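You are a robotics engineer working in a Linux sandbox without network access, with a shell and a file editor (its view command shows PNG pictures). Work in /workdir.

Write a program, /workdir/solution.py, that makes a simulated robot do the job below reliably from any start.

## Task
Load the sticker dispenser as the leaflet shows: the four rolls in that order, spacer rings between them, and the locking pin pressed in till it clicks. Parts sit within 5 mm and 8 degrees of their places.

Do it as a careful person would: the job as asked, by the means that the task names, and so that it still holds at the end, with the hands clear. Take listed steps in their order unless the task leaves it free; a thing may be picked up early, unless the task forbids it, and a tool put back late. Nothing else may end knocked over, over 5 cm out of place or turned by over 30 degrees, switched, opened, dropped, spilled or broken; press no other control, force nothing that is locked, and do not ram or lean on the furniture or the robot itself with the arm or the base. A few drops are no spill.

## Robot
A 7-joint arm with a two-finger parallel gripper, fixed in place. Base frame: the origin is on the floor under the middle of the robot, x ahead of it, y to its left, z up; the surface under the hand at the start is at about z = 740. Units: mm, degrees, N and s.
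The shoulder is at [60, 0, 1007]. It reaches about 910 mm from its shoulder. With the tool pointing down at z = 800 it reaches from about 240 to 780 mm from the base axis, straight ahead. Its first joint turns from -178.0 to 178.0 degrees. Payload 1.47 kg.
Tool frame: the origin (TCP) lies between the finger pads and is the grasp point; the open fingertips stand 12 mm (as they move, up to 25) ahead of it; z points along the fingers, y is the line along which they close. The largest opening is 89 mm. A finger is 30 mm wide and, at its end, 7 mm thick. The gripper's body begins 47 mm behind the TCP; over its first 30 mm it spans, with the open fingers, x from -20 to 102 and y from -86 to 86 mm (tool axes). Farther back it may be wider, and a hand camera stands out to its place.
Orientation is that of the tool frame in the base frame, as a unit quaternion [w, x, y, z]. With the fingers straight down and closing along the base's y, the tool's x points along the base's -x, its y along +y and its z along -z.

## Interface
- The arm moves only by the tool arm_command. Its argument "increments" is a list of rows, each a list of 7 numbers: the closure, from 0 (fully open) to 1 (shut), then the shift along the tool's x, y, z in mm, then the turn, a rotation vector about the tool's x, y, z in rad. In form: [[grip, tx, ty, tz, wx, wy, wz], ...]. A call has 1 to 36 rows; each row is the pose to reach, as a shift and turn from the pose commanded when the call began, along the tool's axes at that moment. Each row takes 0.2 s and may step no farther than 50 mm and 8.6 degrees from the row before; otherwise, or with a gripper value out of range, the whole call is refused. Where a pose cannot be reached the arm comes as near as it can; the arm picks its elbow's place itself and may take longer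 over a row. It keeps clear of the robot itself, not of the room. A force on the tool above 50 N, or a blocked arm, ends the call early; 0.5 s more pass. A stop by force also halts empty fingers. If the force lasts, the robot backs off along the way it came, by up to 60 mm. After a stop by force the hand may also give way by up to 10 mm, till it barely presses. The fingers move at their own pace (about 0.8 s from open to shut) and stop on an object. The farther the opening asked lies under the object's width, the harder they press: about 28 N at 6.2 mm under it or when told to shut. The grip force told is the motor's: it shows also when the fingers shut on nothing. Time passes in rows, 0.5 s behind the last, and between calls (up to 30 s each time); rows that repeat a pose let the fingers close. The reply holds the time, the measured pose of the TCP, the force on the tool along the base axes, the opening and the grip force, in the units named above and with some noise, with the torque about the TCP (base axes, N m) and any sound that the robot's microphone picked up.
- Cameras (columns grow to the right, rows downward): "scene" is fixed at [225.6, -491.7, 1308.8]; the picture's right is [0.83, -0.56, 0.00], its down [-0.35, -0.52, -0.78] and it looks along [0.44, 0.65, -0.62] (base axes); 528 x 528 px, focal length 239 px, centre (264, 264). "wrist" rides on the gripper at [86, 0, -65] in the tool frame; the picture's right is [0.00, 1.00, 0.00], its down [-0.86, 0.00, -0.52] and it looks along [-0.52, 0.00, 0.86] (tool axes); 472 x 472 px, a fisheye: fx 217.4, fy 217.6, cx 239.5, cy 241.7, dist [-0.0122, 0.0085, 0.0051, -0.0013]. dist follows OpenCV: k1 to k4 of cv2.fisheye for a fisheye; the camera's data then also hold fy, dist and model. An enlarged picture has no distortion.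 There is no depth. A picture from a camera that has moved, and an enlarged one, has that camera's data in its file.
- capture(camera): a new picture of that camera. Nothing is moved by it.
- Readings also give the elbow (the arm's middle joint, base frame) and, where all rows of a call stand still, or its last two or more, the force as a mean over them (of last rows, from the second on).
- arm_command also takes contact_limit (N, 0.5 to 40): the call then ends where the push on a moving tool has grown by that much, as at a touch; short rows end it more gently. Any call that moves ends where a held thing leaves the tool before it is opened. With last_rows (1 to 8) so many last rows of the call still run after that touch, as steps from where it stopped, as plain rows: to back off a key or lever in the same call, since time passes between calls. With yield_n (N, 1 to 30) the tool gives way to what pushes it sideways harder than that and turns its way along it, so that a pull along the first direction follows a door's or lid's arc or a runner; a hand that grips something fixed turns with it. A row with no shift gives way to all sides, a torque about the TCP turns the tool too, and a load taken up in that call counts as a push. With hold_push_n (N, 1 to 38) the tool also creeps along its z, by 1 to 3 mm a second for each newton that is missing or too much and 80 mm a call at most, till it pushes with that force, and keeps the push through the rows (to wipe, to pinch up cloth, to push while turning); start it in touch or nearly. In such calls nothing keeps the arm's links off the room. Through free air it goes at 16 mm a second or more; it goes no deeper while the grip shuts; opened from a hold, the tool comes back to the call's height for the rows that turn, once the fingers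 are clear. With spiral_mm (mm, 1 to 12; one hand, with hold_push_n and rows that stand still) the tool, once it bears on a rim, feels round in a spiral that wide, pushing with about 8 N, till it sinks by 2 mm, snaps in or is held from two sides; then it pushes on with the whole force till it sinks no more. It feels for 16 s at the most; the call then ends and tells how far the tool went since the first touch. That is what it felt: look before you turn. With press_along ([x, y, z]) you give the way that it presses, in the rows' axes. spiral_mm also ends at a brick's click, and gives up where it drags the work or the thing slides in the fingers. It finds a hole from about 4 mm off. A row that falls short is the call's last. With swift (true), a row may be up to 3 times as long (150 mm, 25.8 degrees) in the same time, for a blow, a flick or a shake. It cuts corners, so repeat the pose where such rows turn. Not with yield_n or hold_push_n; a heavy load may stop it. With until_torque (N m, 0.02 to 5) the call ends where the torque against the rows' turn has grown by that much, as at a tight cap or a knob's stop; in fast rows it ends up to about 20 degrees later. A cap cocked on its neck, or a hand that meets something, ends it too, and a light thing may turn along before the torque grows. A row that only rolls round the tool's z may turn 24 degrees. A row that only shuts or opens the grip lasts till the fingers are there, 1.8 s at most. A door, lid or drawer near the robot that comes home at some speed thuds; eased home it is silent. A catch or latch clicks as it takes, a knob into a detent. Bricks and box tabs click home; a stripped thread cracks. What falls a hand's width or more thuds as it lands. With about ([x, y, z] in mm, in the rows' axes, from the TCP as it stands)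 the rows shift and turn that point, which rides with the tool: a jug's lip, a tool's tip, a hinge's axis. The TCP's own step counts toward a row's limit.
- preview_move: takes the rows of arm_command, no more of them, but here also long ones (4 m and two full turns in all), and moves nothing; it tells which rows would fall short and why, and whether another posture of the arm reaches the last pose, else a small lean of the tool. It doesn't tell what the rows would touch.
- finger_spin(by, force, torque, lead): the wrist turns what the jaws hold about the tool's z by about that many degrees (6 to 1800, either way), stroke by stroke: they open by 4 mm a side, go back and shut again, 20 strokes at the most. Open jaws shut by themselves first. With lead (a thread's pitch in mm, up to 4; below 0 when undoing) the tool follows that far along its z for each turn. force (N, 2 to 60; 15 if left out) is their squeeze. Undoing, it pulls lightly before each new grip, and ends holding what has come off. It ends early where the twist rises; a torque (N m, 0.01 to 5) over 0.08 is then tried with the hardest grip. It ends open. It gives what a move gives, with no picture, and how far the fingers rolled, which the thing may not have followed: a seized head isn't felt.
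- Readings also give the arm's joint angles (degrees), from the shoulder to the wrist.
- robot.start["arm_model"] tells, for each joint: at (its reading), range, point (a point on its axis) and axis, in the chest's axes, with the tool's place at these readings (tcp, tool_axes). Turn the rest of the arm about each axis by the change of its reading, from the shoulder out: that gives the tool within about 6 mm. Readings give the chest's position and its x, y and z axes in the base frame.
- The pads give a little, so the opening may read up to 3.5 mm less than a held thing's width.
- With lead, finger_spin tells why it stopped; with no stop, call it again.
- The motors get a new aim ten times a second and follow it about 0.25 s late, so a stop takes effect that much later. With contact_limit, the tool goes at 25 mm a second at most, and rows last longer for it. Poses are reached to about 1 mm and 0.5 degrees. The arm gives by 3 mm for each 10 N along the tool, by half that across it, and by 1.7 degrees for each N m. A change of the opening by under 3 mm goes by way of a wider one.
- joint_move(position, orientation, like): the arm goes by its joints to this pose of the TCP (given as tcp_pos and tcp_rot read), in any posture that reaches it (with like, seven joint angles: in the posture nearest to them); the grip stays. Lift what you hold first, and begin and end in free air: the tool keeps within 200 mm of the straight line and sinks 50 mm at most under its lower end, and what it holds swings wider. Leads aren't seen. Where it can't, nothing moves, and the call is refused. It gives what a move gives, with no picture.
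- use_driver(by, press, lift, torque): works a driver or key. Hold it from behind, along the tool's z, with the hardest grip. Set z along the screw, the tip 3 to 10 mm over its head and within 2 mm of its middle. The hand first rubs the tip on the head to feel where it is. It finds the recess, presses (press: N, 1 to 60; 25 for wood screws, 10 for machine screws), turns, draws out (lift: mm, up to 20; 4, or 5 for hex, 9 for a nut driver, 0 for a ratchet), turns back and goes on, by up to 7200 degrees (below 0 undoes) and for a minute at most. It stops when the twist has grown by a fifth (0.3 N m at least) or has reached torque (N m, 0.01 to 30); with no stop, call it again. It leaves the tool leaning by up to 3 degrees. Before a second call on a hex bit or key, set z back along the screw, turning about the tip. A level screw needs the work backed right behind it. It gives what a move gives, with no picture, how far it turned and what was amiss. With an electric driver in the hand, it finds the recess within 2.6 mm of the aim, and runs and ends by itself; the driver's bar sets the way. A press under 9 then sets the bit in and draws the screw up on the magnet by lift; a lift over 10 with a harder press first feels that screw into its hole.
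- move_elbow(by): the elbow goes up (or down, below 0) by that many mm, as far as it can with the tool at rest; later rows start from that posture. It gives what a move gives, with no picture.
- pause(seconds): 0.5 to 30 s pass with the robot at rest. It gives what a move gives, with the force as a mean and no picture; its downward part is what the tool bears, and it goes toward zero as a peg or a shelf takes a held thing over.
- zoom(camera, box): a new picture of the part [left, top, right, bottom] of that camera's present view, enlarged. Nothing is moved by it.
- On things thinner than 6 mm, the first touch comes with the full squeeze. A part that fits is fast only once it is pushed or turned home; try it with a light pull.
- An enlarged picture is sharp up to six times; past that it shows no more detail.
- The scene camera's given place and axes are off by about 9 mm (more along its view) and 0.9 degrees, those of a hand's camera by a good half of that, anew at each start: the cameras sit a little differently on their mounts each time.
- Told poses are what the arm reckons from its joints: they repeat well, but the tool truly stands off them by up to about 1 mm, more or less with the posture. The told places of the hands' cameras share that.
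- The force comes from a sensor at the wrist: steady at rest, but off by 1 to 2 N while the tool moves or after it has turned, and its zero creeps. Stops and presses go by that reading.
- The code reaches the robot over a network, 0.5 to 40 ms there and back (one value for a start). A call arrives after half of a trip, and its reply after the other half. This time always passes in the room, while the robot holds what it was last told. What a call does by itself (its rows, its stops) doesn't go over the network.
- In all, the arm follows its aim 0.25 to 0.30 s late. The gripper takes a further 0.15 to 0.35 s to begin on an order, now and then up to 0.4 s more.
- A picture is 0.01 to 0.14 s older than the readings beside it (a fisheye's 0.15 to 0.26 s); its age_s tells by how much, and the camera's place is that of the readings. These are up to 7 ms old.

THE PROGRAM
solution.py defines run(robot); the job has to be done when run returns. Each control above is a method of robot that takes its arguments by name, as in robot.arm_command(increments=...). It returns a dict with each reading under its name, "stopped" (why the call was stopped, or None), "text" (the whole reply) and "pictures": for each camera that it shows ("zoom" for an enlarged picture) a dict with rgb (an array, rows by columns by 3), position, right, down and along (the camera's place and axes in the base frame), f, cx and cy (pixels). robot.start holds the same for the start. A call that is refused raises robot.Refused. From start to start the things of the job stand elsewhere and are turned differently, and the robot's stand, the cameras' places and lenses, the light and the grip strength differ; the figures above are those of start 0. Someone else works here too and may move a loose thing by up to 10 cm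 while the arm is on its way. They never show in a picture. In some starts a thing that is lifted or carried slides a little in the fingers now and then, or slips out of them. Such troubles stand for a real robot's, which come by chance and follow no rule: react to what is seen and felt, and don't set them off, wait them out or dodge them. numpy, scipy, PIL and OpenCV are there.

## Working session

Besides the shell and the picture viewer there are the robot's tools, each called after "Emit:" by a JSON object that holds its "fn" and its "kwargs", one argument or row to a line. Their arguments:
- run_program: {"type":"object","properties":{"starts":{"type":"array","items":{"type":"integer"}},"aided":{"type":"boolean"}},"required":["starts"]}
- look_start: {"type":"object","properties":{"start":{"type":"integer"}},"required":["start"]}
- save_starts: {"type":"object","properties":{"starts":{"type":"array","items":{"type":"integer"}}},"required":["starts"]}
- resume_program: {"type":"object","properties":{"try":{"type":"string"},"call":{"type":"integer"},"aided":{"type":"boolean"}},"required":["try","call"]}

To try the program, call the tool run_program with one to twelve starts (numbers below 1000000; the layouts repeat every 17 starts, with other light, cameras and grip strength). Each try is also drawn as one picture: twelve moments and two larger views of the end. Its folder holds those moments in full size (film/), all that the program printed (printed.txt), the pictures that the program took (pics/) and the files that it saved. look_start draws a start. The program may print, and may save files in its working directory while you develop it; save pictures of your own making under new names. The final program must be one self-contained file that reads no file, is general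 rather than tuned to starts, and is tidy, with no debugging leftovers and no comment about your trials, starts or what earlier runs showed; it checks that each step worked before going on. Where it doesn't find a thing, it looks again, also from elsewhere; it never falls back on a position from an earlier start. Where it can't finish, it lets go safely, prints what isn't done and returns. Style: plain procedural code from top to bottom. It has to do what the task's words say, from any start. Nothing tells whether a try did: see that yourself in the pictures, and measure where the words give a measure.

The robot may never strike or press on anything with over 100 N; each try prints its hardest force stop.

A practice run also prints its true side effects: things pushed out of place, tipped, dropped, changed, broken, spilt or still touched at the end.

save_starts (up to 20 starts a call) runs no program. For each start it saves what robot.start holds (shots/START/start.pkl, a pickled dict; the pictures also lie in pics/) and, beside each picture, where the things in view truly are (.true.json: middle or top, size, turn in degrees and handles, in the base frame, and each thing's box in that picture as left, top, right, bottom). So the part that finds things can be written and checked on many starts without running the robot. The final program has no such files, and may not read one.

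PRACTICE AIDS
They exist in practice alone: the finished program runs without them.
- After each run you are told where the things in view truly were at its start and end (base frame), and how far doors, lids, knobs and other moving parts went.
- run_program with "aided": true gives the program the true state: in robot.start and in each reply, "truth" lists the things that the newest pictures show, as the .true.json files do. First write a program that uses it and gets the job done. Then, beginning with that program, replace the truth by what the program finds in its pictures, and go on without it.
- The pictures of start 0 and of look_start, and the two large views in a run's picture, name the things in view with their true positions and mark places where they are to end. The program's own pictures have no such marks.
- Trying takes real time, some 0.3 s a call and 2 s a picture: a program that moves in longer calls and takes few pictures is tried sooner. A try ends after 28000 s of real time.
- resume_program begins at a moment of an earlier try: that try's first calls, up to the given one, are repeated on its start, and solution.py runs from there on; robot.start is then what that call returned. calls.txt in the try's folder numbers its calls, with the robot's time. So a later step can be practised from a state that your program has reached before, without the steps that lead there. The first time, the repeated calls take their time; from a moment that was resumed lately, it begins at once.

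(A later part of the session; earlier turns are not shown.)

View /workdir/runs/032_start148/film.png

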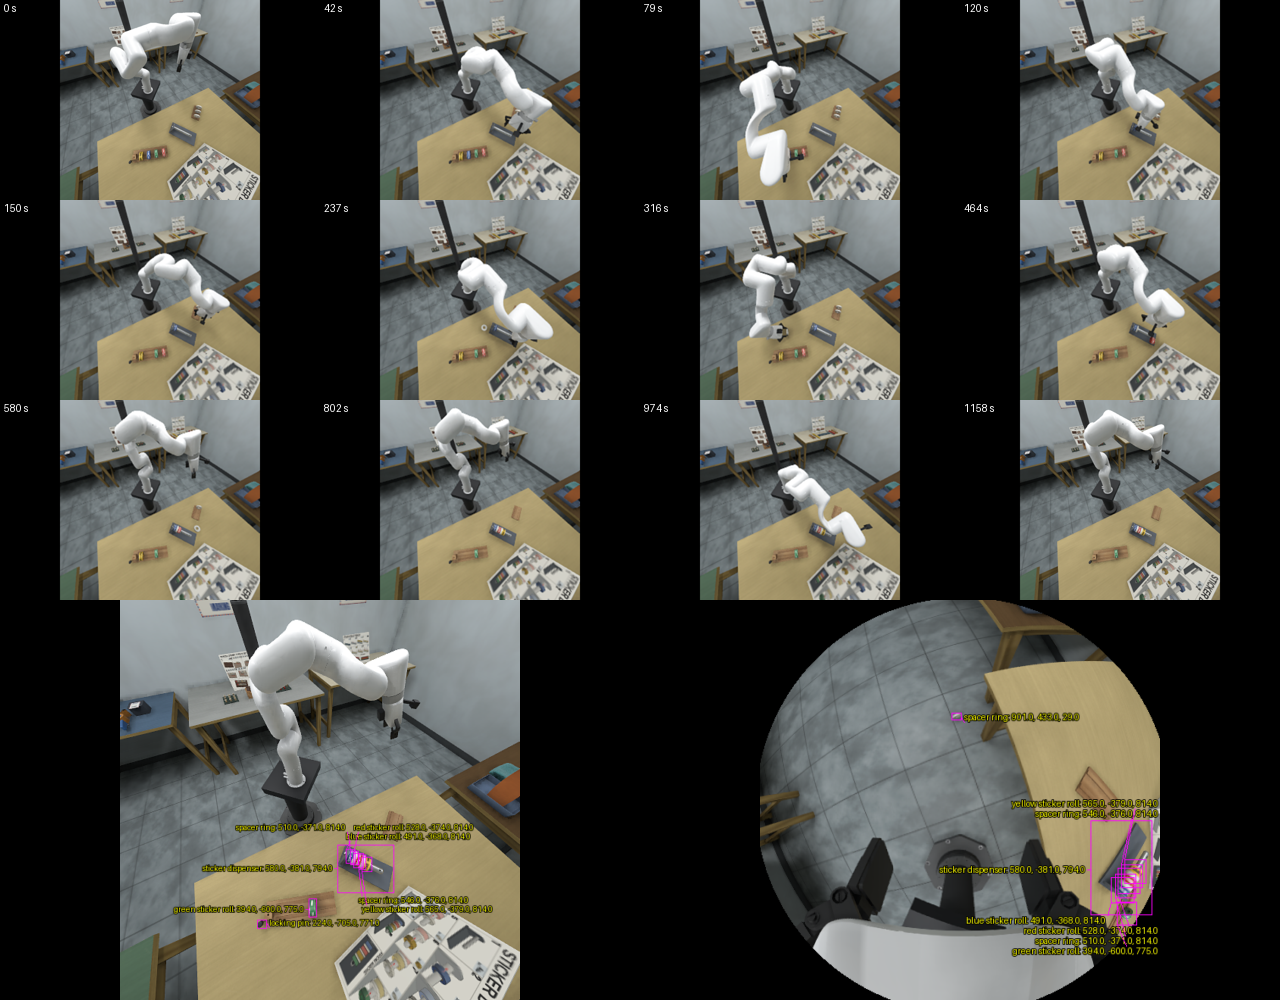

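```bash
cd /workdir; ls; ls dev src; wc -l src/*; cat dev/build.sh
```

```text
dev
pics
runs
shots
solution.py
src
start0
dev:
b.py
build.sh
cal.py
col.py
collect.py
discfits.pkl
drop.py
drops.py
droptest.py
ed.py
geo.py
geo1.py
geo2.py
gripstats.pkl
gripstats.py
inject.py
lib0.py
logtail.py
meas.py
mont.py
mounts.pkl
moved.py
off.py
par1.pkl
pinfits.pkl
refit.py
rep.py
shift.py
solution_027.py
solution_030.py
src_024
src_027
src_030
src_ctx2
src_ctx4
src_ctx5
stats.py
t_col.py
tr.py
trouble.py
util.py

src:
p1_shapes.py
p2_vision.py
p3_search.py
p4_motion.py
p5_job.py
p6_handle.py
p7_load.py
  251 src/p1_shapes.py
  239 src/p2_vision.py
  205 src/p3_search.py
  267 src/p4_motion.py
  261 src/p5_job.py
  282 src/p6_handle.py
  281 src/p7_load.py
 1786 total
#!/bin/bash
# build.sh [log [extra.py]] : log keeps the '#D ' lines and appends the logger
cd /workdir
if [ "$1" = log ]; then (cat src/p*.py | sed -E 's/^(\s*)#D /\1/'; [ -n "$2" ] && cat $2; cat dev/logtail.py) > solution.py
else cat src/p*.py | grep -v '^\s*#D ' > solution.py; fi
python3 -c "import ast;ast.parse(open('solution.py').read())" && wc -l solution.py
```

```bash
cd /workdir; cat src/p5_job.py src/p6_handle.py
```

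```text
# ---------------------------------------------------------------- getting to know the table

def begin(robot):
    arm.clear()
    world.clear()
    arm.update(robot=robot, grip=0.0, held=None)
    note(robot.start)
    picture = robot.start["pictures"]["wrist"]
    mount = inverse(arm["tool"]) @ camera_pose(picture)
    world.update({"told mount": mount, "mount": mount, "table": 740.0, "places": {}, "loaded": {}, "failed grips": [],
                  "at the rod": None, "dispenser in doubt": False})
    world["lens"] = make_view(picture, arm["opening"])


def survey(attempt=0):
    """Pictures of the whole table; each further attempt looks from other places."""
    azimuths = np.arange(-80, 50, 30) + (0, 15, -15)[attempt % 3]
    views = []
    for azimuth in azimuths[::1 if polar(arm["aim"])[0] < azimuths.mean() else -1]:
        travel(survey_pose(azimuth, attempt))
        views.append(snapshot())
    if "table colour" not in world:
        learn_table_colour(np.vstack([view["image"] for view in views]))
    map_table(views)
    return views


def set_dispenser(pose):
    """Note where the dispenser stands; what is on its rod goes with it."""
    world["places"]["dispenser"] = pose
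    for name, x in world["loaded"].items():
        world["places"][name] = on_rod(x)


def on_rod(x):
    return world["places"]["dispenser"] @ frame(place=(x, 0, ROD_HEIGHT))


def fingertip_error(views):
    """How much farther ahead the fingertips are seen than they should be."""
    fits = [refine(SHAPES["fingertips"], view["tool"], [view | {"hand": []}], (8, 6, 4, 3, 2, 1.5, 1), (5, 5, 5, 0, 0, 0))
            for view in views]
    return np.median([(inverse(view["tool"]) @ fit)[2, 3] for view, fit in zip(views, fits)])


def fit_mount(pose, views):
    """Fit the camera's place on the hand along with the dispenser; the table's height is that at which the fingertips fit too."""
    height = world["table"]
    for _ in range(3):
        pose = refine(SHAPES["dispenser"], shifted(pose, Z * (height - pose[2, 3])), views,
                      (25, 18, 12, 8, 5, 3, 2, 1.5, 1, 1), (10, 10, 0.3, 0, 0, 3), calibrate=True)
        error = fingertip_error(views)
        #D dbg('mount', pose[:3, 3], float(error))
        if abs(error) < 0.4:
            break
        height = pose[2, 3] + 1.2 * error
    return pose


def calibrate():
    """Look at the dispenser from several sides to learn how the camera really sits, and how high the table is."""
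    pose, views, told = world["places"]["dispenser"], [], world["mount"]
    middle = pose[:3, 3] + 40 * Z
    for spin, pitch in (100, 0), (0, 0), (0, 36), (-70, 24), (-100, 0):
        look_at(middle, spin, pitch, 260)
        views.append(close_up(middle, 155))
    pose = fit_mount(pose, views)
    shares = [support(SHAPES["dispenser"], pose, [view]) for view in views]
    #D dbg('calibrated', np.array(shares), (inverse(told) @ world["mount"])[:3, 3], pose[:3, 3], bearing(pose[:, 0]))
    if sorted(shares)[1] < 0.5:
        world["mount"] = told
        raise Trouble("the looks at the dispenser do not agree")
    world["table"] = pose[2, 3]
    set_dispenser(pose)


def read_leaflet(views):
    """The parts in the order in which they go on the rod."""
    for side in 0, -90, 90:
        leaflet = world["places"]["leaflet"]
        panel = apply(leaflet, 126 * X + 47 * SHEET_UP)
        look_from(panel + leaflet[:3, :3] @ [side, -150, 250], 0, 36)
        views = views + [snapshot()]
        leaflet = refine(SHAPES["leaflet"], leaflet, nearest_views(views, panel, 3), (12, 8, 5, 3, 2),
                         (10, 10, 3, 0, 0, 3), solids_of("dispenser"))
        world["places"]["leaflet"] = leaflet
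        order, clearness = read_order(leaflet, close_up(panel, 90))
        #D dbg('order', order, float(clearness))
        if clearness > 0.5:
            return [order[0], "ring 1", order[1], "ring 2", order[2], "ring 3", order[3]]
    raise Trouble("the leaflet cannot be read")


def get_bearings():
    """Find the leaflet, the dispenser and the parts; give the parts' order."""
    for attempt in range(4):
        try:
            world["places"].clear()
            views = survey(attempt)
            for name, search in ("leaflet", search_leaflet), ("dispenser", search_dispenser):
                share, pose = search(views)
                #D dbg(name, share, pose if pose is None else pose[:3, 3])
                if share < 0.3:
                    raise Trouble(f"the {name} is not in sight")
                world["places"][name] = pose
            calibrate()
            order = read_leaflet(views)
            place_discs(order, views, [])
            return order
        except Trouble as trouble:
            print("Looking again:", trouble)
    raise Trouble("the dispenser and its leaflet were not found")


def place_discs(names, views, ruled_out):
    """Note the likeliest places of the discs that are not yet on the rod; of the rings, the nearest to it goes first."""
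    for kind in {kind_of(name) for name in names if name not in world["loaded"]}:
        wanted = [name for name in names if kind_of(name) == kind and name not in world["loaded"]]
        found = [pose for score, pose in search_discs(kind, views)
                 if score > 0.2 and all(kind != other or distance(pose, wrong) > 15 for other, wrong in ruled_out)]
        found = sorted(found[:len(wanted)], key=lambda pose: distance(pose, on_rod(ROD_TIP)))
        world["places"] = others_than(*wanted) | dict(zip(wanted, found))
        #D for name, pose in zip(wanted, found): dbg(name, pose[:3, 3], pose[:3, 0])


def held_solids():
    return placed(shape_of(arm["held"][0])["faces"], arm["tool"] @ arm["held"][1]) if arm["held"] else []


def check_dispenser(views):
    """Refit the dispenser where it was last seen; tell whether the newest view still shows it about there."""
    shape, pose = SHAPES["dispenser"], world["places"]["dispenser"]
    others = solids_of("leaflet", *world["loaded"]) + held_solids()
    guesses = [pose, sweep(shape, [pose], [8 * pose[:3, 0], 5 * pose[:3, 1]], 1.5, views, others)[0][1]]
    fit = best_fit(shape, guesses, views, (4, 3, 2, 1.5, 1), (4, 4, 0, 0, 0, 2), others, enough=0.2)[1]
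    share = support(shape, fit, views[-1:], others, 0.02)
    #D dbg('dispenser', share, (inverse(pose) @ fit)[:3, 3], wrap(bearing(fit[:, 0]) - bearing(pose[:, 0])))
    if share > 0.5:
        set_dispenser(fit)
        world["dispenser in doubt"] = False
    return share > 0.5


def look_round(point):
    """Wide pictures of what stands round a point, from two sides."""
    views = []
    for spin in (-50, 50)[::1 if polar(arm["aim"])[3] < 0 else -1]:
        look_at(point, spin, 12, 260)
        views.append(snapshot())
        views[-1]["hand"] += held_solids()
    return views


def find_dispenser():
    """Search for a dispenser that has been moved: round its last place and, if the hand is empty, over the whole table."""
    world["dispenser in doubt"] = True
    move(lifted(arm["aim"]))
    for attempt in range(1 if arm["held"] else 4):
        share, pose = search_dispenser(survey(attempt) if attempt else look_round(on_rod(0)[:3, 3] - 35 * Z))
        #D dbg('found dispenser', share, pose if pose is None else pose[:3, 3])
        if share > 0.3:
            set_dispenser(shifted(pose, Z * (world["table"] - pose[2, 3])))
            look_at(pose[:3, 3] + 40 * Z, 0, 24, 260)
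            if check_dispenser([close_up(pose[:3, 3] + 40 * Z, 155)]):
                return
    raise Trouble("the dispenser is not where it was")


def settled(kind, pose):
    """A disc that lies nearly flat on the table or the plate lies quite flat on it."""
    for ground in world["table"], world["table"] + PLATE[2]:
        sunk = ground + SHAPES[kind]["half"] - pose[2, 3]
        if abs(pose[2, 0]) > 0.995 and abs(sunk) < 2.5:
            return along(np.sign(pose[2, 0]) * Z, pose[:3, 3] + sunk * Z)
    return along(pose[:3, 0], pose[:3, 3])


def look_at_disc(name):
    """Look at both faces of a disc where it was last seen, and in doubt from more sides; give its pose if it is there."""
    kind, pose, others = kind_of(name), world["places"][name], solids_of(*others_than(name))
    views, axis = [], heading(bearing(pose[:, 0]))
    for attempt in range(3):
        middle = pose[:3, 3]
        for side in sorted((-axis, axis), key=lambda side: side @ (pose - arm["aim"])[:3, 3]):
            look_from(middle + 215 * Z + 105 * side, np.clip(wrap(bearing(side) - bearing(middle - SHOULDER)), -60, 60))
            views.append(close_up(middle, 65))
        share, pose = fit_disc(kind, middle, 20, views, others)
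        if share < 0.65:
            leaning = fit_disc(kind, middle, 20, views, others, (15, 30, 45, 60, 75))
            share, pose = leaning if leaning[0] > share + 0.05 else (share, pose)
        score = rate(SHAPES[kind], pose, np.zeros((1, 3)), views, 3, others)[0]
        #D dbg('look', name, share, score, pose[:3, 3], pose[:3, 0])
        if share < 0.25 or score < 0.25:
            return None
        faces_seen = abs(pose[:3, 0] @ axis) > 0.8 or abs(pose[2, 0]) > 0.5 or kind == "ring" or attempt
        if share > 0.6 - 0.07 * attempt and np.linalg.norm(pose[:3, 3] - middle) < 20 and faces_seen:
            pose = settled(kind, pose)
            return pose if kind == "ring" else turn_core_forward(pose, views, others)
        axis = turn(Z * 90 / (attempt + 1)) @ axis
    return None


def find_disc(name, order):
    """Look where the disc was last seen, and failing that over the whole table."""
    ruled_out = []
    for attempt in range(6):
        if name in world["places"]:
            pose = look_at_disc(name)
            if pose is not None:
                world["places"][name] = pose
                return
            ruled_out.append((kind_of(name), world["places"].pop(name)))
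        views = survey(attempt)
        place_discs(order, views, ruled_out)
        place_cradles(views)
    raise Lost(f"the part '{name}' is not to be found")


def look_at_pin(place, span):
    """Look closely round a place from three sides; give the pin's pose if it is there."""
    for _ in range(2):
        views = []
        for spin in (-110, 0, 110)[::1 if polar(arm["aim"])[3] < 0 else -1]:
            look_at(place, spin)
            views.append(close_up(place, span + 35))
        if "cradle" in world["places"]:
            cradle, others = world["places"]["cradle"], solids_of(*others_than("cradle", "pin"))
            share, fit = slide_cradle("cradle", cradle, 30, views, others)
            #D dbg('cradle', share, (inverse(cradle) @ fit)[:3, 3])
            world["places"]["cradle"] = fit if share > 0.2 else cradle
        share, pose = fit_pin(place, span, views, solids_of(*others_than("pin")))
        #D dbg('look pin', share, pose[:3, 3], pose[:3, 0])
        if share > 0.4 and np.linalg.norm((pose[:3, 3] - place)[:2]) < 35:
            return pose
        if share < 0.25:
            return None
        place, span = pose[:3, 3], 30
    return None


def find_pin():
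    """Look where the pin was last seen, and failing that at the black spots on the table and on the dispenser's plate."""
    last = world["places"].pop("pin", None)
    pose = None if last is None else look_at_pin(last[:3, 3], 40)
    for attempt in range(3):
        if pose is not None:
            world["places"]["pin"] = pose
            return
        views = survey(attempt)
        place_cradles(views)
        spots = [(place + 30 * Z, 45) for place in search_pin(views)]
        plate = [(apply(world["places"]["dispenser"], (x, 0, 20)), 80) for x in (70, -50)]
        for place, span in spots[:1] + plate[:1] + spots[1:] + plate[1:]:
            pose = look_at_pin(place, span)
            if pose is not None:
                break
    if pose is None:
        raise Lost("the pin is not to be found")
    world["places"]["pin"] = pose


# ---------------------------------------------------------------- gripping and putting down
# A seat is the pose of a part in the tool frame.

def seat_at(angle, x, z, shift=0.0, askew=0.0):
    """The part's axis runs at the angle from the tool's x toward its z, and passes (x, z) at shift from its middle.

    askew turns the axis out of the pads' plane; at 90 the pads close on a disc's faces.
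    """
    rotation = turn(-Y * angle) @ turn(Z * askew) @ turn(X * (180 if abs(wrap(angle)) < 90 else 0))
    return frame(rotation, (x, 0, z)) @ frame(place=-shift * X)


def is_square(seat):
    return abs(seat[1, 0]) < 0.15


def width_of(name, seat):
    """How wide the part is where it comes between the pads."""
    x, y, z = apply(seat, shape_of(name)["points"]).T
    return 2 * abs(y[(abs(x) < 16) & (z < 26)]).max()


def working_seats(name):
    """Seats from which a part can go straight to the rod, each with its cost.

    A disc's leading face stands clear of the fingers, so that it can be pushed up to its neighbour.
    """
    if name != "pin":
        return [(depth + 0.7 * abs(pitch) + 9 * (side == 0), seat_at(side + pitch, 0, depth, 16.5 - shape_of(name)["half"]))
                for side, pitch, depth in product((0, 180), (0, 6, -6, 12, 18, 24, 30), (2, 6, 10))]
    upright = [(depth + pitch, seat_at(90 + pitch, 0, depth)) for pitch in (0, 10, 20, 30) for depth in (8, 13)]
    points = (0, 12), (-4, 15), (0, 19), (-7, 18), (-7, 20), (-3, 21), (6, 20), (-10, 15)
    return upright + [(30 + z - x / 2 + 1.2 * abs(angle - 42), seat_at(angle, x, z))
                      for angle in (42, 32, 52, 20, 0) for x, z in points]


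def other_seats(name):
    """Seats that serve to fetch a part from where it lies awkwardly, each with its cost."""
    if name != "pin":
        across = [(z - x / 2, seat_at(angle, x, z)) for angle in range(-215, 145, 15)
                  for x, z in ((0, 4), (0, 11), (-6, 10), (-10, 10), (-11, 13), (-11, 17), (0, 17))]
        return across + [(z / 2 + abs(x) + abs(off), seat_at(0, x, z, askew=side + off))
                         for side, off, x, z in product((90, -90), (0, 25, -25), (0, 10, -10), (20, 32))]
    holds = [(0, 0, 0), (4, -9, 0), (18, 28, 0), (22, 38, 0), (40, 45, 0), (45, 52, 0)]
    holds += [(abs(askew) / 2, 0, askew) for askew in (25, -25, 45, -45)]
    return [(cost + z, seat_at(angle, x, z, shift, askew)) for cost, shift, askew in holds
            for angle in (0, 20, -20, 35, -35, 180, 200, 160, 215, 145) for x, z in ((0, 15), (0, 19), (0, 21), (-6, 20))]


def poses_along(start, shifts):
    way = [shifted(start, shift) for shift in shifts + [shifts[-1] + 60 * Z]]
    return (pose for a, b in zip([start] + way, way) for pose in line(a, b, 10))


def plan_exits(name, obstacles):
    """The ways, as shifts, that take a part into the open: straight up, or else first out from under something.

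    Those with room to spare come first.
    """
    shape, pose, exits = shape_of(name), world["places"][name], []

    def is_free(shifts, things, least):
        return all(room_for(shape, at, things) > least for at in poses_along(pose, shifts) if distance(at, pose) > 5)

    for least in 1.5, min(0, room_for(shape, pose, obstacles)) - 0.7:
        if is_free([55 * Z], others_than(name, "cradle", "tray"), max(least, 2 * least)):
            return exits + [[55 * Z]]
        found = []
        for rise, direction in product((30, 3), map(heading, range(0, 360, 30))):
            detours = ([rise * Z, rise * Z + length * direction, 55 * Z + length * direction] for length in (20, 45, 75, 110))
            found += islice((shifts for shifts in detours if is_free(shifts, obstacles, least)), 1)
        exits += sorted(found, key=lambda shifts: np.linalg.norm(shifts[-1]) - 2 * shifts[0][2])
    return exits


def plan_approach(grasp, openings, obstacles, spare):
    """The first opening at which the hand can come to a grasp, and whether it comes along its fingers; or None."""
    for opening, backward in product(openings, (True, False)):
        if all(clearance(at, opening, obstacles) > least and reachable(at, spare)
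               for at, least in zip(way_out(grasp, backward), (1.2, 1.5, 3, 6, 10))):
            return {"opening": opening, "backward": backward}
    return None


def plan_grip(name, seats, serves, obstacles, exits, spare):
    """The plainest free grip on a part whose seat serves for what comes next, or None; best with play round the fingers."""
    shape, pose = shape_of(name), world["places"][name]
    ends = [pose] + ([pose @ frame(turn(Z * 180))] if kind_of(name) == "ring" else [])
    rolled = [end @ frame(turn(X * roll)) for end in ends for roll in range(0, 360, 6)]
    outward, choices, served, tight = unit((pose[:3, 3] - SHOULDER) * [1, 1, 0]), [], {}, None
    for (k, (cost, seat)), part in product(enumerate(seats), rolled):
        grasp = part @ inverse(seat)
        lean, skew = np.degrees([np.arccos(np.clip(-grasp[2, 2], -1, 1)), abs(grasp[2, 1])])
        if lean < 62 and skew < 20:
            choices.append((cost + lean / 2 + skew - grasp[:3, 0] @ outward, k, part, grasp))
    standing = name != "pin" and abs(pose[2, 0]) < 0.2
    floor = pose[2, 3] - shape["radius"] + 6.2 if standing else world["table"] + 1.2
    widths = [width_of(name, seat) for _, seat in seats]
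    for cost, k, part, grasp in sorted(choices, key=lambda choice: choice[0]):
        if tight and cost > tight["cost"] + 15:
            break
        seat, width = seats[k][1], widths[k]
        if (served.get(k) is False or (hand_shape(round(width))["points"] @ grasp[2, :3]).min() + grasp[2, 3] < floor
                or any(apart(grasp, failed) < 20 for failed in world["failed grips"])
                or clearance(grasp, width, obstacles) < 1.2):
            continue
        approach = plan_approach(grasp, (width + 17,) if tight else (width + 17, width + 7), obstacles, spare)
        if approach and k not in served:
            served[k] = serves(seat) is not None
        for shifts in exits if approach and served[k] else ():
            if not shifts or all(clearance(at, width, obstacles) > 0.5 and reachable(at, 0) for at in poses_along(grasp, shifts)):
                #D dbg('grip', name, k, seat[:3, 0], seat[:3, 3], width, approach, spare, float(angle_between(grasp[:3, 2], -Z)), shifts[-1:])
                tight = approach | {"part": part, "seat": seat, "exit": shifts, "cost": cost}
                if approach["opening"] > width + 10:
                    return tight
                break
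    return tight


def choose_grip(name, plan_use):
    """A grip that leads straight to the rod, else one to put the part down better, else any."""
    for obstacles in others_than(name), others_than(name, "cradle", "tray"):
        exits = plan_exits(name, obstacles)
        if not exits:
            continue

        def best(seats, serves, spare):
            return plan_grip(name, seats, serves, obstacles, exits, spare)

        grip = (best(working_seats(name), lambda seat: plan_use(seat, 14), 14)
                or best(working_seats(name), lambda seat: plan_use(seat, 3), 2))
        if grip:
            return grip
        grip = best(other_seats(name), lambda seat: True, 0)
        if grip:
            return best(other_seats(name), lambda seat: plan_laying(name, seat, (0,)), 2) or grip
    world["failed grips"].clear()
    raise Trouble(f"there is no way to grip the part '{name}'")


def realigned(pose, fit):
    """The fitted pose with the first pose's turn about the part's own axis."""
    return frame(turn_onto(pose[:3, 0], fit[:3, 0]) @ pose[:3, :3], fit[:3, 3])


def glance_at(name, pose):
    """The part's pose, put right along the line on which the fingers close; None if it is no longer about there."""
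    shape, others, across = shape_of(name), solids_of(*others_than(name)), arm["tool"][:3, 1] * [1, 1, 0]
    view = close_up(apply(pose, shape["points"].mean(0)), 48)
    guesses = [pose, sweep(shape, [pose], [8 * X, 8 * Y], 2, [view], others)[0][1]]
    share, fit = best_fit(shape, guesses, [view], (3, 2, 1.5, 1), (4, 4, 0.6, 1, 1, 3), others, enough=0.4)
    shift = (fit - pose)[:3, 3]
    #D dbg('refit', name, share, shift, angle_between(pose[:3, 0], fit[:3, 0]))
    sideways = across * (shift @ across)
    return shifted(pose, sideways) if share > 0.36 and np.linalg.norm(shift - sideways) < 7.5 else None


def give_up_grip(name, grip, why):
    """Leave the part where it is, and remember not to try the same grip again."""
    arm["held"] = None
    world["places"][name] = grip["part"]
    world["failed grips"].append(grip["part"] @ inverse(grip["seat"]))
    set_opening(grip["opening"])
    raise Trouble(f"{why} the part '{name}'")


def close_on(name, grip):
    """Bring the fingers round a part, looking again on the way, and close them."""
    pose, hand, width = grip["part"], inverse(grip["seat"]), width_of(name, grip["seat"])
    way = way_out(pose @ hand, grip["backward"])
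    travel(way[-1])
    set_opening(grip["opening"])
    move(way[-2], 30)
    pose = glance_at(name, pose)
    if pose is None:
        give_up_grip(name, grip, "the last look does not show")
    way = way_out(pose @ hand, grip["backward"])
    move(between(way[0], way[-2], 0.9))
    arm["way out"] = way[-2]
    if not feel(way[0], 4) and distance(arm["tool"], way[0]) > 3:
        give_up_grip(name, grip, "something is in the fingers' way to")
    set_opening(0)
    if arm["opening"] > width + 1.2:  # the fingertips may have caught what the part rests on
        set_opening(grip["opening"])
        move(between(arm["aim"], way[-2], 0.07))
        set_opening(0)
    arm["least opening"] = width - 4.5 if is_square(grip["seat"]) else 2
    if not arm["least opening"] < arm["opening"] <= width + 1.2:
        give_up_grip(name, grip, "the fingers did not close well on")
    arm["held"] = name, grip["seat"]
    arm["sliding axes"] = turn_onto(Z, -arm["tool"][2, :3] * [1, 0, 1])
    del world["places"][name]


def pick_up(name, plan_use):
    grip = choose_grip(name, plan_use)
    close_on(name, grip)
    grasp = arm["aim"]
    if not all(feel(shifted(grasp, shift), 3.5) for shift in grip["exit"]):
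        feel(grasp, 3.5)
        give_up_grip(name, grip, "something holds back")
    del arm["way out"]


def check_held(others=()):
    """See how the part sits in the fingers now.

    It is likeliest to sit as gripped or to have slid down; a turn between the pads has to fit clearly better.
    """
    name, axes = arm["held"][0], arm["tool"][:3, :3] @ arm["sliding axes"]
    shape, pose = shape_of(name), arm["tool"] @ arm["held"][1]
    view, best, seen = close_up(apply(pose, shape["points"].mean(0)), 48), 0.4, None
    for swing, span, firmness in (0, 0, 6), (24, 13, 1), (90, 22, 1):
        turned = [frame(turn(axes[:, 1] * angle) @ pose[:3, :3], pose[:3, 3]) for angle in range(-swing, swing + 1, 6)]
        rough = sweep(shape, turned, [(span + 0.1) * axes[:, 0], max(span, 13) * axes[:, 2]], 2, [view], others, 4)
        share, fit = best_fit(shape, [pose] + [guess for _, guess in rough], [view], (3, 2, 1.5, 1, 1),
                              (3 / firmness, 1, 3, 0.7, 4 / firmness, 0.7), others, axes)
        #D dbg('held', name, share, axes.T @ (fit - pose)[:3, 3], axes.T @ turn_of(turn_onto(pose[:3, 0], fit[:3, 0])))
        if share > best + 0.05:
            best, seen = share, fit
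        if swing and seen is not None:
            arm["held"] = name, inverse(arm["tool"]) @ realigned(pose, seen)
            return True
    return False


def let_go():
    """Open the fingers by enough, and draw them back."""
    arm["held"] = None
    set_opening(arm["opening"] + 17)
    follow(way_out(arm["aim"])[3:])
    set_opening(FULL_OPENING)


def bare_spot():
    """A place on the table with room round it, at a handy distance and not far from the hand."""
    radius = np.linalg.norm((GRID - SHOULDER)[..., :2], axis=-1)
    errand = np.linalg.norm((GRID - arm["aim"][:3, 3])[..., :2], axis=-1)
    merit = np.minimum(world["room"], 140) - 0.06 * errand - np.maximum(abs(radius - 480) - 90, 0)
    return GRID[np.unravel_index(merit.argmax(), merit.shape)] + Z * world["table"]


def plan_laying(name, seat, tilts):
    """The tool's pose that rests the part on bare table with its axis at one of the tilts, or None."""
    shape, spot, width = shape_of(name), bare_spot(), width_of(name, seat)
    for tilt, angle in product(tilts, (90, -90, 60, -60, 30, -30, 120, -120, 0, 150, -150, 180)):
        part = frame(turn(Z * (bearing(spot - SHOULDER) + angle)) @ turn(Y * tilt), spot)
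        tool = shifted(part, Z * (shape["half"] if tilt else shape["radius"])) @ inverse(seat)
        way = way_out(tool) + [lifted(tool)]
        if (tool[2, 2] < -0.45 and clearance(tool, width, others_than(name)) > 1
                and all(reachable(pose, 10) and clearance(pose, width + 17, others_than(name)) > 1 for pose in way[1:])):
            return tool
    return None


def lay_down():
    """Put the held part down on bare table, if possible so that it is easy to grip anew."""
    name, seat = arm["held"]
    tool = plan_laying(name, seat, (0,) if name == "pin" else (0, 90, -90))
    if tool is None:
        spot = bare_spot()
        tool = frame(turn(Z * bearing(spot - SHOULDER)) @ turn(X * 180), spot + 20 * Z)
    travel(lifted(tool, CARRY_HEIGHT))
    move(shifted(tool, 45 * Z))
    feel(shifted(tool, -3 * Z), 3, 2.5)
    world["places"][name] = arm["tool"] @ seat
    let_go()


def recover():
    """Rise clear of the work, and open the fingers if they are empty."""
    if not arm["held"] and arm["grip"] == 1:
        set_opening(arm["opening"] + 25)
    if arm["aim"][2, 3] < world["table"] + TRAVEL_HEIGHT - 5:
        back = arm.pop("way out", None)
        if back is not None and distance(back, arm["aim"]) < 65:
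            send(line(arm["aim"], back, 15))
        send(line(arm["aim"], lifted(arm["aim"]), 15))
    if not arm["held"] and arm["grip"] > 0:
        set_opening(FULL_OPENING)
```

```bash
cd /workdir; cat src/p7*.py
```

```text
# ---------------------------------------------------------------- rolls and rings onto the rod

def entry_of(name):
    return ROD_TIP + shape_of(name)["half"] + 12


def rod_pose(seat, x, roll):
    """The tool's pose with a disc at x on the rod."""
    return on_rod(x) @ frame(turn(X * roll)) @ inverse(seat)


def plan_threading(name, x, seat, spare):
    """The least roll about the rod at which the hand can push the disc to x, or nearly, and how far; or None."""
    opening = 2 * shape_of(name)["radius"] + 17
    leaflet = {"leaflet": world["places"]["leaflet"]}
    work = {key: world["places"][key] for key in ("dispenser", *world["loaded"])}
    for roll in (0, 8, -8, 16, -16, 24, -24, 32, -32) if is_square(seat) else ():
        start, stop = rod_pose(seat, entry_of(name), roll), None
        if start[2, 2] > -0.7 or not reachable(shifted(start, 50 * Z), spare):
            continue
        for at in [*np.arange(entry_of(name), x + 12, -10), *np.arange(x + 12, x - 1, -1.5)]:
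            way = way_out(rod_pose(seat, at, roll))
            if (clearance(way[0], opening, work) < 1.5 or not all(
                    reachable(pose, spare) and clearance(pose, opening, leaflet) > 8 + spare / 2 for pose in way[::2])):
                break
            stop = at
        if stop is not None and stop <= x + 12:
            return roll, stop
    return None


def thread_disc(name, x):
    """Carry the held disc to the rod's tip, line it up by sight and push it on; tell whether its seat allowed that."""
    entry = entry_of(name)
    for _ in range(3):
        threading = plan_threading(name, x, arm["held"][1], 0)
        if threading is None:
            return False
        travel(shifted(rod_pose(arm["held"][1], entry, threading[0]), 52 * Z))
        above = close_up(apply(on_rod(25), -40 * Z), 125)
        if check_dispenser([above]):
            break
        find_dispenser()
    threading = check_held() and plan_threading(name, x, arm["held"][1], 0)
    if not threading:
        return False
    roll, stop = threading
    world["at the rod"] = name
    move(shifted(rod_pose(arm["held"][1], entry, roll), 45 * Z))
    if not feel(rod_pose(arm["held"][1], entry, roll), 8):
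        raise Trouble("the way to the rod's tip is blocked")
    if not (check_held(solids_of("dispenser")) and check_dispenser([above, close_up(on_rod(30)[:3, 3], 90)])):
        raise Trouble(f"the part '{name}' is not lined up with the rod")
    start, end = (rod_pose(arm["held"][1], at, roll) for at in (entry, stop - 1))
    move(start)
    if stop - 1 + ease_in(end, -on_rod(0)[:3, 0], 8) > ROD_TIP - shape_of(name)["half"] - 7:
        feel(start, 8, tries=3)
        raise Trouble(f"the part '{name}' does not go on the rod")
    let_go()
    return True


def place_on_rod(name, x, view):
    """Where on the rod, from x out, the picture shows the disc; None if it does not."""
    shape, others = shape_of(name), solids_of(*others_than(name))
    pose = shifted(on_rod((x + ROD_TIP) / 2), -1.3 * Z)
    guesses = [shifted(on_rod(x), -1.3 * Z), sweep(shape, [pose], [((ROD_TIP - x) / 2 + 4) * pose[:3, 0]], 2, [view], others)[0][1]]
    share, fit = best_fit(shape, guesses, [view], (3, 2, 1.5, 1), (3, 1, 0.3, 0, 1.5, 1.5), others, pose[:3, :3], 0.4)
    score = rate(shape, fit, np.zeros((1, 3)), [view], 2, others)[0]
    place = (inverse(on_rod(0)) @ fit)[:3, 3]
    #D dbg('on rod', name, share, score, place, x)
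    return place[0] if share > 0.55 and score > 0.38 and place[0] > x - 5 and np.linalg.norm(place[1:]) < 5 else None


def view_rod(x, turned):
    """A picture of the rod round x, from its tip's side or turned from there, that shows the dispenser in its place."""
    for _ in range(3):
        middle, side = on_rod(x)[:3, 3], bearing(on_rod(0)[:, 0]) + turned
        look_from(middle + 170 * Z + 110 * heading(side), np.clip(wrap(side - bearing(middle - SHOULDER)), -120, 120))
        view = close_up(middle, 125)
        if check_dispenser([view]):
            return view
        find_dispenser()
    raise Trouble("the rod cannot be seen")


def look_at_rod(name, x):
    """The disc's place on the rod, or None if it is not seen there from any side."""
    places = (place_on_rod(name, x, view_rod((x + ROD_TIP) / 2, turned)) for turned in (0, 50, -50))
    return next((place for place in places if place is not None), None)


def push_home(name, at, x):
    """Grip a disc that hangs short of its place on the rod, and slide it there."""
    world["places"][name] = shifted(on_rod(at), -1.3 * Z)
    grip = plan_grip(name, working_seats(name), lambda seat: plan_threading(name, x, seat, 0), others_than(name), [[]], 0)
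    if grip is None:
        raise Trouble(f"the part '{name}' cannot be gripped on the rod")
    close_on(name, grip)
    ease_in(shifted(arm["aim"], (x - 1 - at) * on_rod(0)[:3, 0]), -on_rod(0)[:3, 0], 4)
    let_go()


def regroup(name, mishaps):
    """Get ready for another try; after every second mishap, start afresh with the part and the dispenser."""
    recover()
    if world["dispenser in doubt"] or mishaps and mishaps % 2 == 0:
        if arm["held"]:
            lay_down()
        else:
            world["places"].pop(name, None)
        view_rod(0, 0)


def load_disc(name, x, order):
    """A disc may stay a little short of its place where the next one will push it on."""
    slack = 2.5 if name == order[-1] else 14
    for mishaps in range(14):
        try:
            regroup(name, mishaps)
            for _ in range(4):
                if not arm["held"] and world["at the rod"] == name:
                    at = look_at_rod(name, x)
                    if at is not None and at < x + slack:
                        world["loaded"][name] = x
                        return set_dispenser(world["places"]["dispenser"])
                    if at is not None:
                        slack += 0.6
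                        push_home(name, at, x)
                        continue
                    world["at the rod"] = None
                if not arm["held"]:
                    find_disc(name, order)
                    pick_up(name, lambda seat, spare: plan_threading(name, x, seat, spare))
                if not thread_disc(name, x):
                    lay_down()
        except Trouble as trouble:
            print("Trying again:", trouble)
    raise Lost(f"the part '{name}' is not on the rod")


def places_on_rod(order):
    widths = np.array([12.0 if kind_of(name) == "ring" else 25.0 for name in order])
    return dict(zip(order, ROD_ROOT + np.cumsum(widths) - widths / 2))


# ---------------------------------------------------------------- the pin

def pin_in_hole(depth, spin=0):
    """The pin's pose with its tip that deep in the rod's hole."""
    return on_rod(ROD_HOLE) @ frame(turn(Z * spin) @ turn(Y * 90), Z * (ROD_RADIUS + PIN_TIP - depth))


def plan_pinning(seat, spare):
    """The turn about the hole at which the hand can start the pin in it, the camera best toward the rod's tip; or None."""
    def camera_side(spin):
        return abs(bearing((inverse(on_rod(ROD_HOLE)) @ pin_in_hole(0, spin) @ inverse(seat) @ world["mount"])[:3, 3]))

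    if not is_square(seat) or apply(inverse(seat), hand_corners(18)[0])[:, 0].min() > HEAD_HALF - 6:
        return None
    for spin in sorted(range(0, 360, 12), key=camera_side):
        way = way_out(pin_in_hole(PIN_START, spin) @ inverse(seat))
        way.append(shifted(way[0], (PIN_START + 45) * Z))
        if all(reachable(pose, spare) and clearance(pose, 36, others_than("pin")) > 3 + spare / 4 for pose in way):
            return spin
    return None


def start_pin():
    """Carry the held pin over the hole, line it up by sight and ease it in; tell whether its seat allowed that."""
    for _ in range(3):
        spin = plan_pinning(arm["held"][1], 0)
        if spin is None:
            return False
        travel(pin_in_hole(-45, spin) @ inverse(arm["held"][1]))
        above = close_up(apply(on_rod(40), -30 * Z), 110)
        if check_dispenser([above]):
            break
        find_dispenser()
    spin = plan_pinning(arm["held"][1], 0) if check_held() else None
    if spin is None:
        return False
    world["at the rod"] = "pin"
    move(pin_in_hole(-22, spin) @ inverse(arm["held"][1]))
    if not feel(pin_in_hole(-8, spin) @ inverse(arm["held"][1]), 5, 2.5):
        raise Trouble("the way to the hole is blocked")
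    if not (check_held() and check_dispenser([above, close_up(pin_in_hole(PIN_TIP)[:3, 3], 45)])):
        raise Trouble("the pin is not lined up with the hole")
    sight = unit((camera_of(arm) - pin_in_hole(0))[:3, 3] * [1, 1, 0])
    for toward, beside in (0, 0), (1.6, 0), (-1.6, 0), (3.2, 0), (-3.2, 0), (0, 1.6), (0, -1.6):
        hand = inverse(arm["held"][1])
        start, end = (shifted(pin_in_hole(depth, spin) @ hand, toward * sight + beside * np.cross(Z, sight))
                      for depth in (-4, PIN_START))
        move(start, 5)
        left = ease_in(end, -Z, 4)
        if left < 5:
            let_go()
            return True
        move(shifted(arm["aim"], (PIN_START + 4 - left) * Z), 5)
    raise Trouble("the pin does not go into its hole")


def pressing_pose(depth):
    """The tool's pose with the shut fingertips on the head of the pin at that depth."""
    top = apply(pin_in_hole(depth), -HEAD_HALF * X)
    azimuth, toward_tip = bearing(top - SHOULDER), bearing(on_rod(0)[:, 0])
    for lean, turned in product((0, 8, 16, 24), (60, -60, 90, -90, 30, -30, 0, 120, -120)):
        rotation = from_polar(azimuth, 0, 0, wrap(toward_tip + turned - azimuth), 0, -lean, 0)[:3, :3]
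        tips = box((-12, 12), (-7, 7), (tip_reach(0),)) @ rotation.T
        pose = frame(rotation, top - tips[tips[:, 2] < tips[:, 2].min() + 1].mean(0))
        if all(reachable(at, 8) and clearance(at, 0, others_than("pin")) > 6 for at in (shifted(pose, h * Z) for h in (-8, 50))):
            return pose
    raise Trouble("the pin's head is out of reach")


def press_pin():
    """Press on the pin's head with the shut fingertips till it clicks; tell whether it was there to be pressed home."""
    view_rod(ROD_HOLE, 0)
    home, arm["clicked"] = pressing_pose(PIN_HOME), False
    travel(shifted(home, 55 * Z))
    set_opening(0)
    for force in 14, 22, 32:
        move(shifted(home, 28 * Z))
        feel(shifted(home, -min(0.7 * force, 16) * Z), force, 1.5, 1)
        short = (arm["tool"] - home)[2, 3]
        #D dbg('press', float(short), arm["force"], arm["clicked"])
        if arm["clicked"] or short < -3 or short < 1.5 and force > 20:
            move(shifted(home, 55 * Z))
            return arm["clicked"] or short >= -3
    raise Trouble("the pin did not click home")


def load_pin():
    for mishaps in range(14):
        try:
            regroup("pin", mishaps)
            for _ in range(4):
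                if not arm["held"] and world["at the rod"] == "pin":
                    if press_pin():
                        return
                    world["at the rod"] = None
                    raise Trouble("the pin is not in its hole")
                if not arm["held"]:
                    find_pin()
                    pick_up("pin", plan_pinning)
                if not start_pin():
                    lay_down()
        except Trouble as trouble:
            print("Trying again:", trouble)
    raise Lost("the pin is not home")


# ---------------------------------------------------------------- the job

def stand_down():
    """Put down what is still held, and leave the hand well clear."""
    for _ in range(3):
        try:
            recover()
            if arm["held"]:
                lay_down()
            return move(lifted(arm["aim"], TRAVEL_HEIGHT + 70))
        except (Trouble, arm["robot"].Refused) as trouble:
            print("While clearing the hand:", trouble)


def run(robot):
    begin(robot)
    missing = ["the rolls", "the spacer rings", "pin"]
    try:
        unfold(survey_pose(-80 if polar(arm["aim"])[0] < -20 else 40))
        order = get_bearings()
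        missing = order + ["pin"]
        for name, x in places_on_rod(order).items():
            load_disc(name, x, order)
            missing.remove(name)
        load_pin()
        print("Done:", ", ".join(order), "and the pin are in place.")
    except (Lost, Trouble, robot.Refused) as trouble:
        print(f"Not done: {trouble}. Still to be put on: {', '.join(missing)}.")
    stand_down()
```

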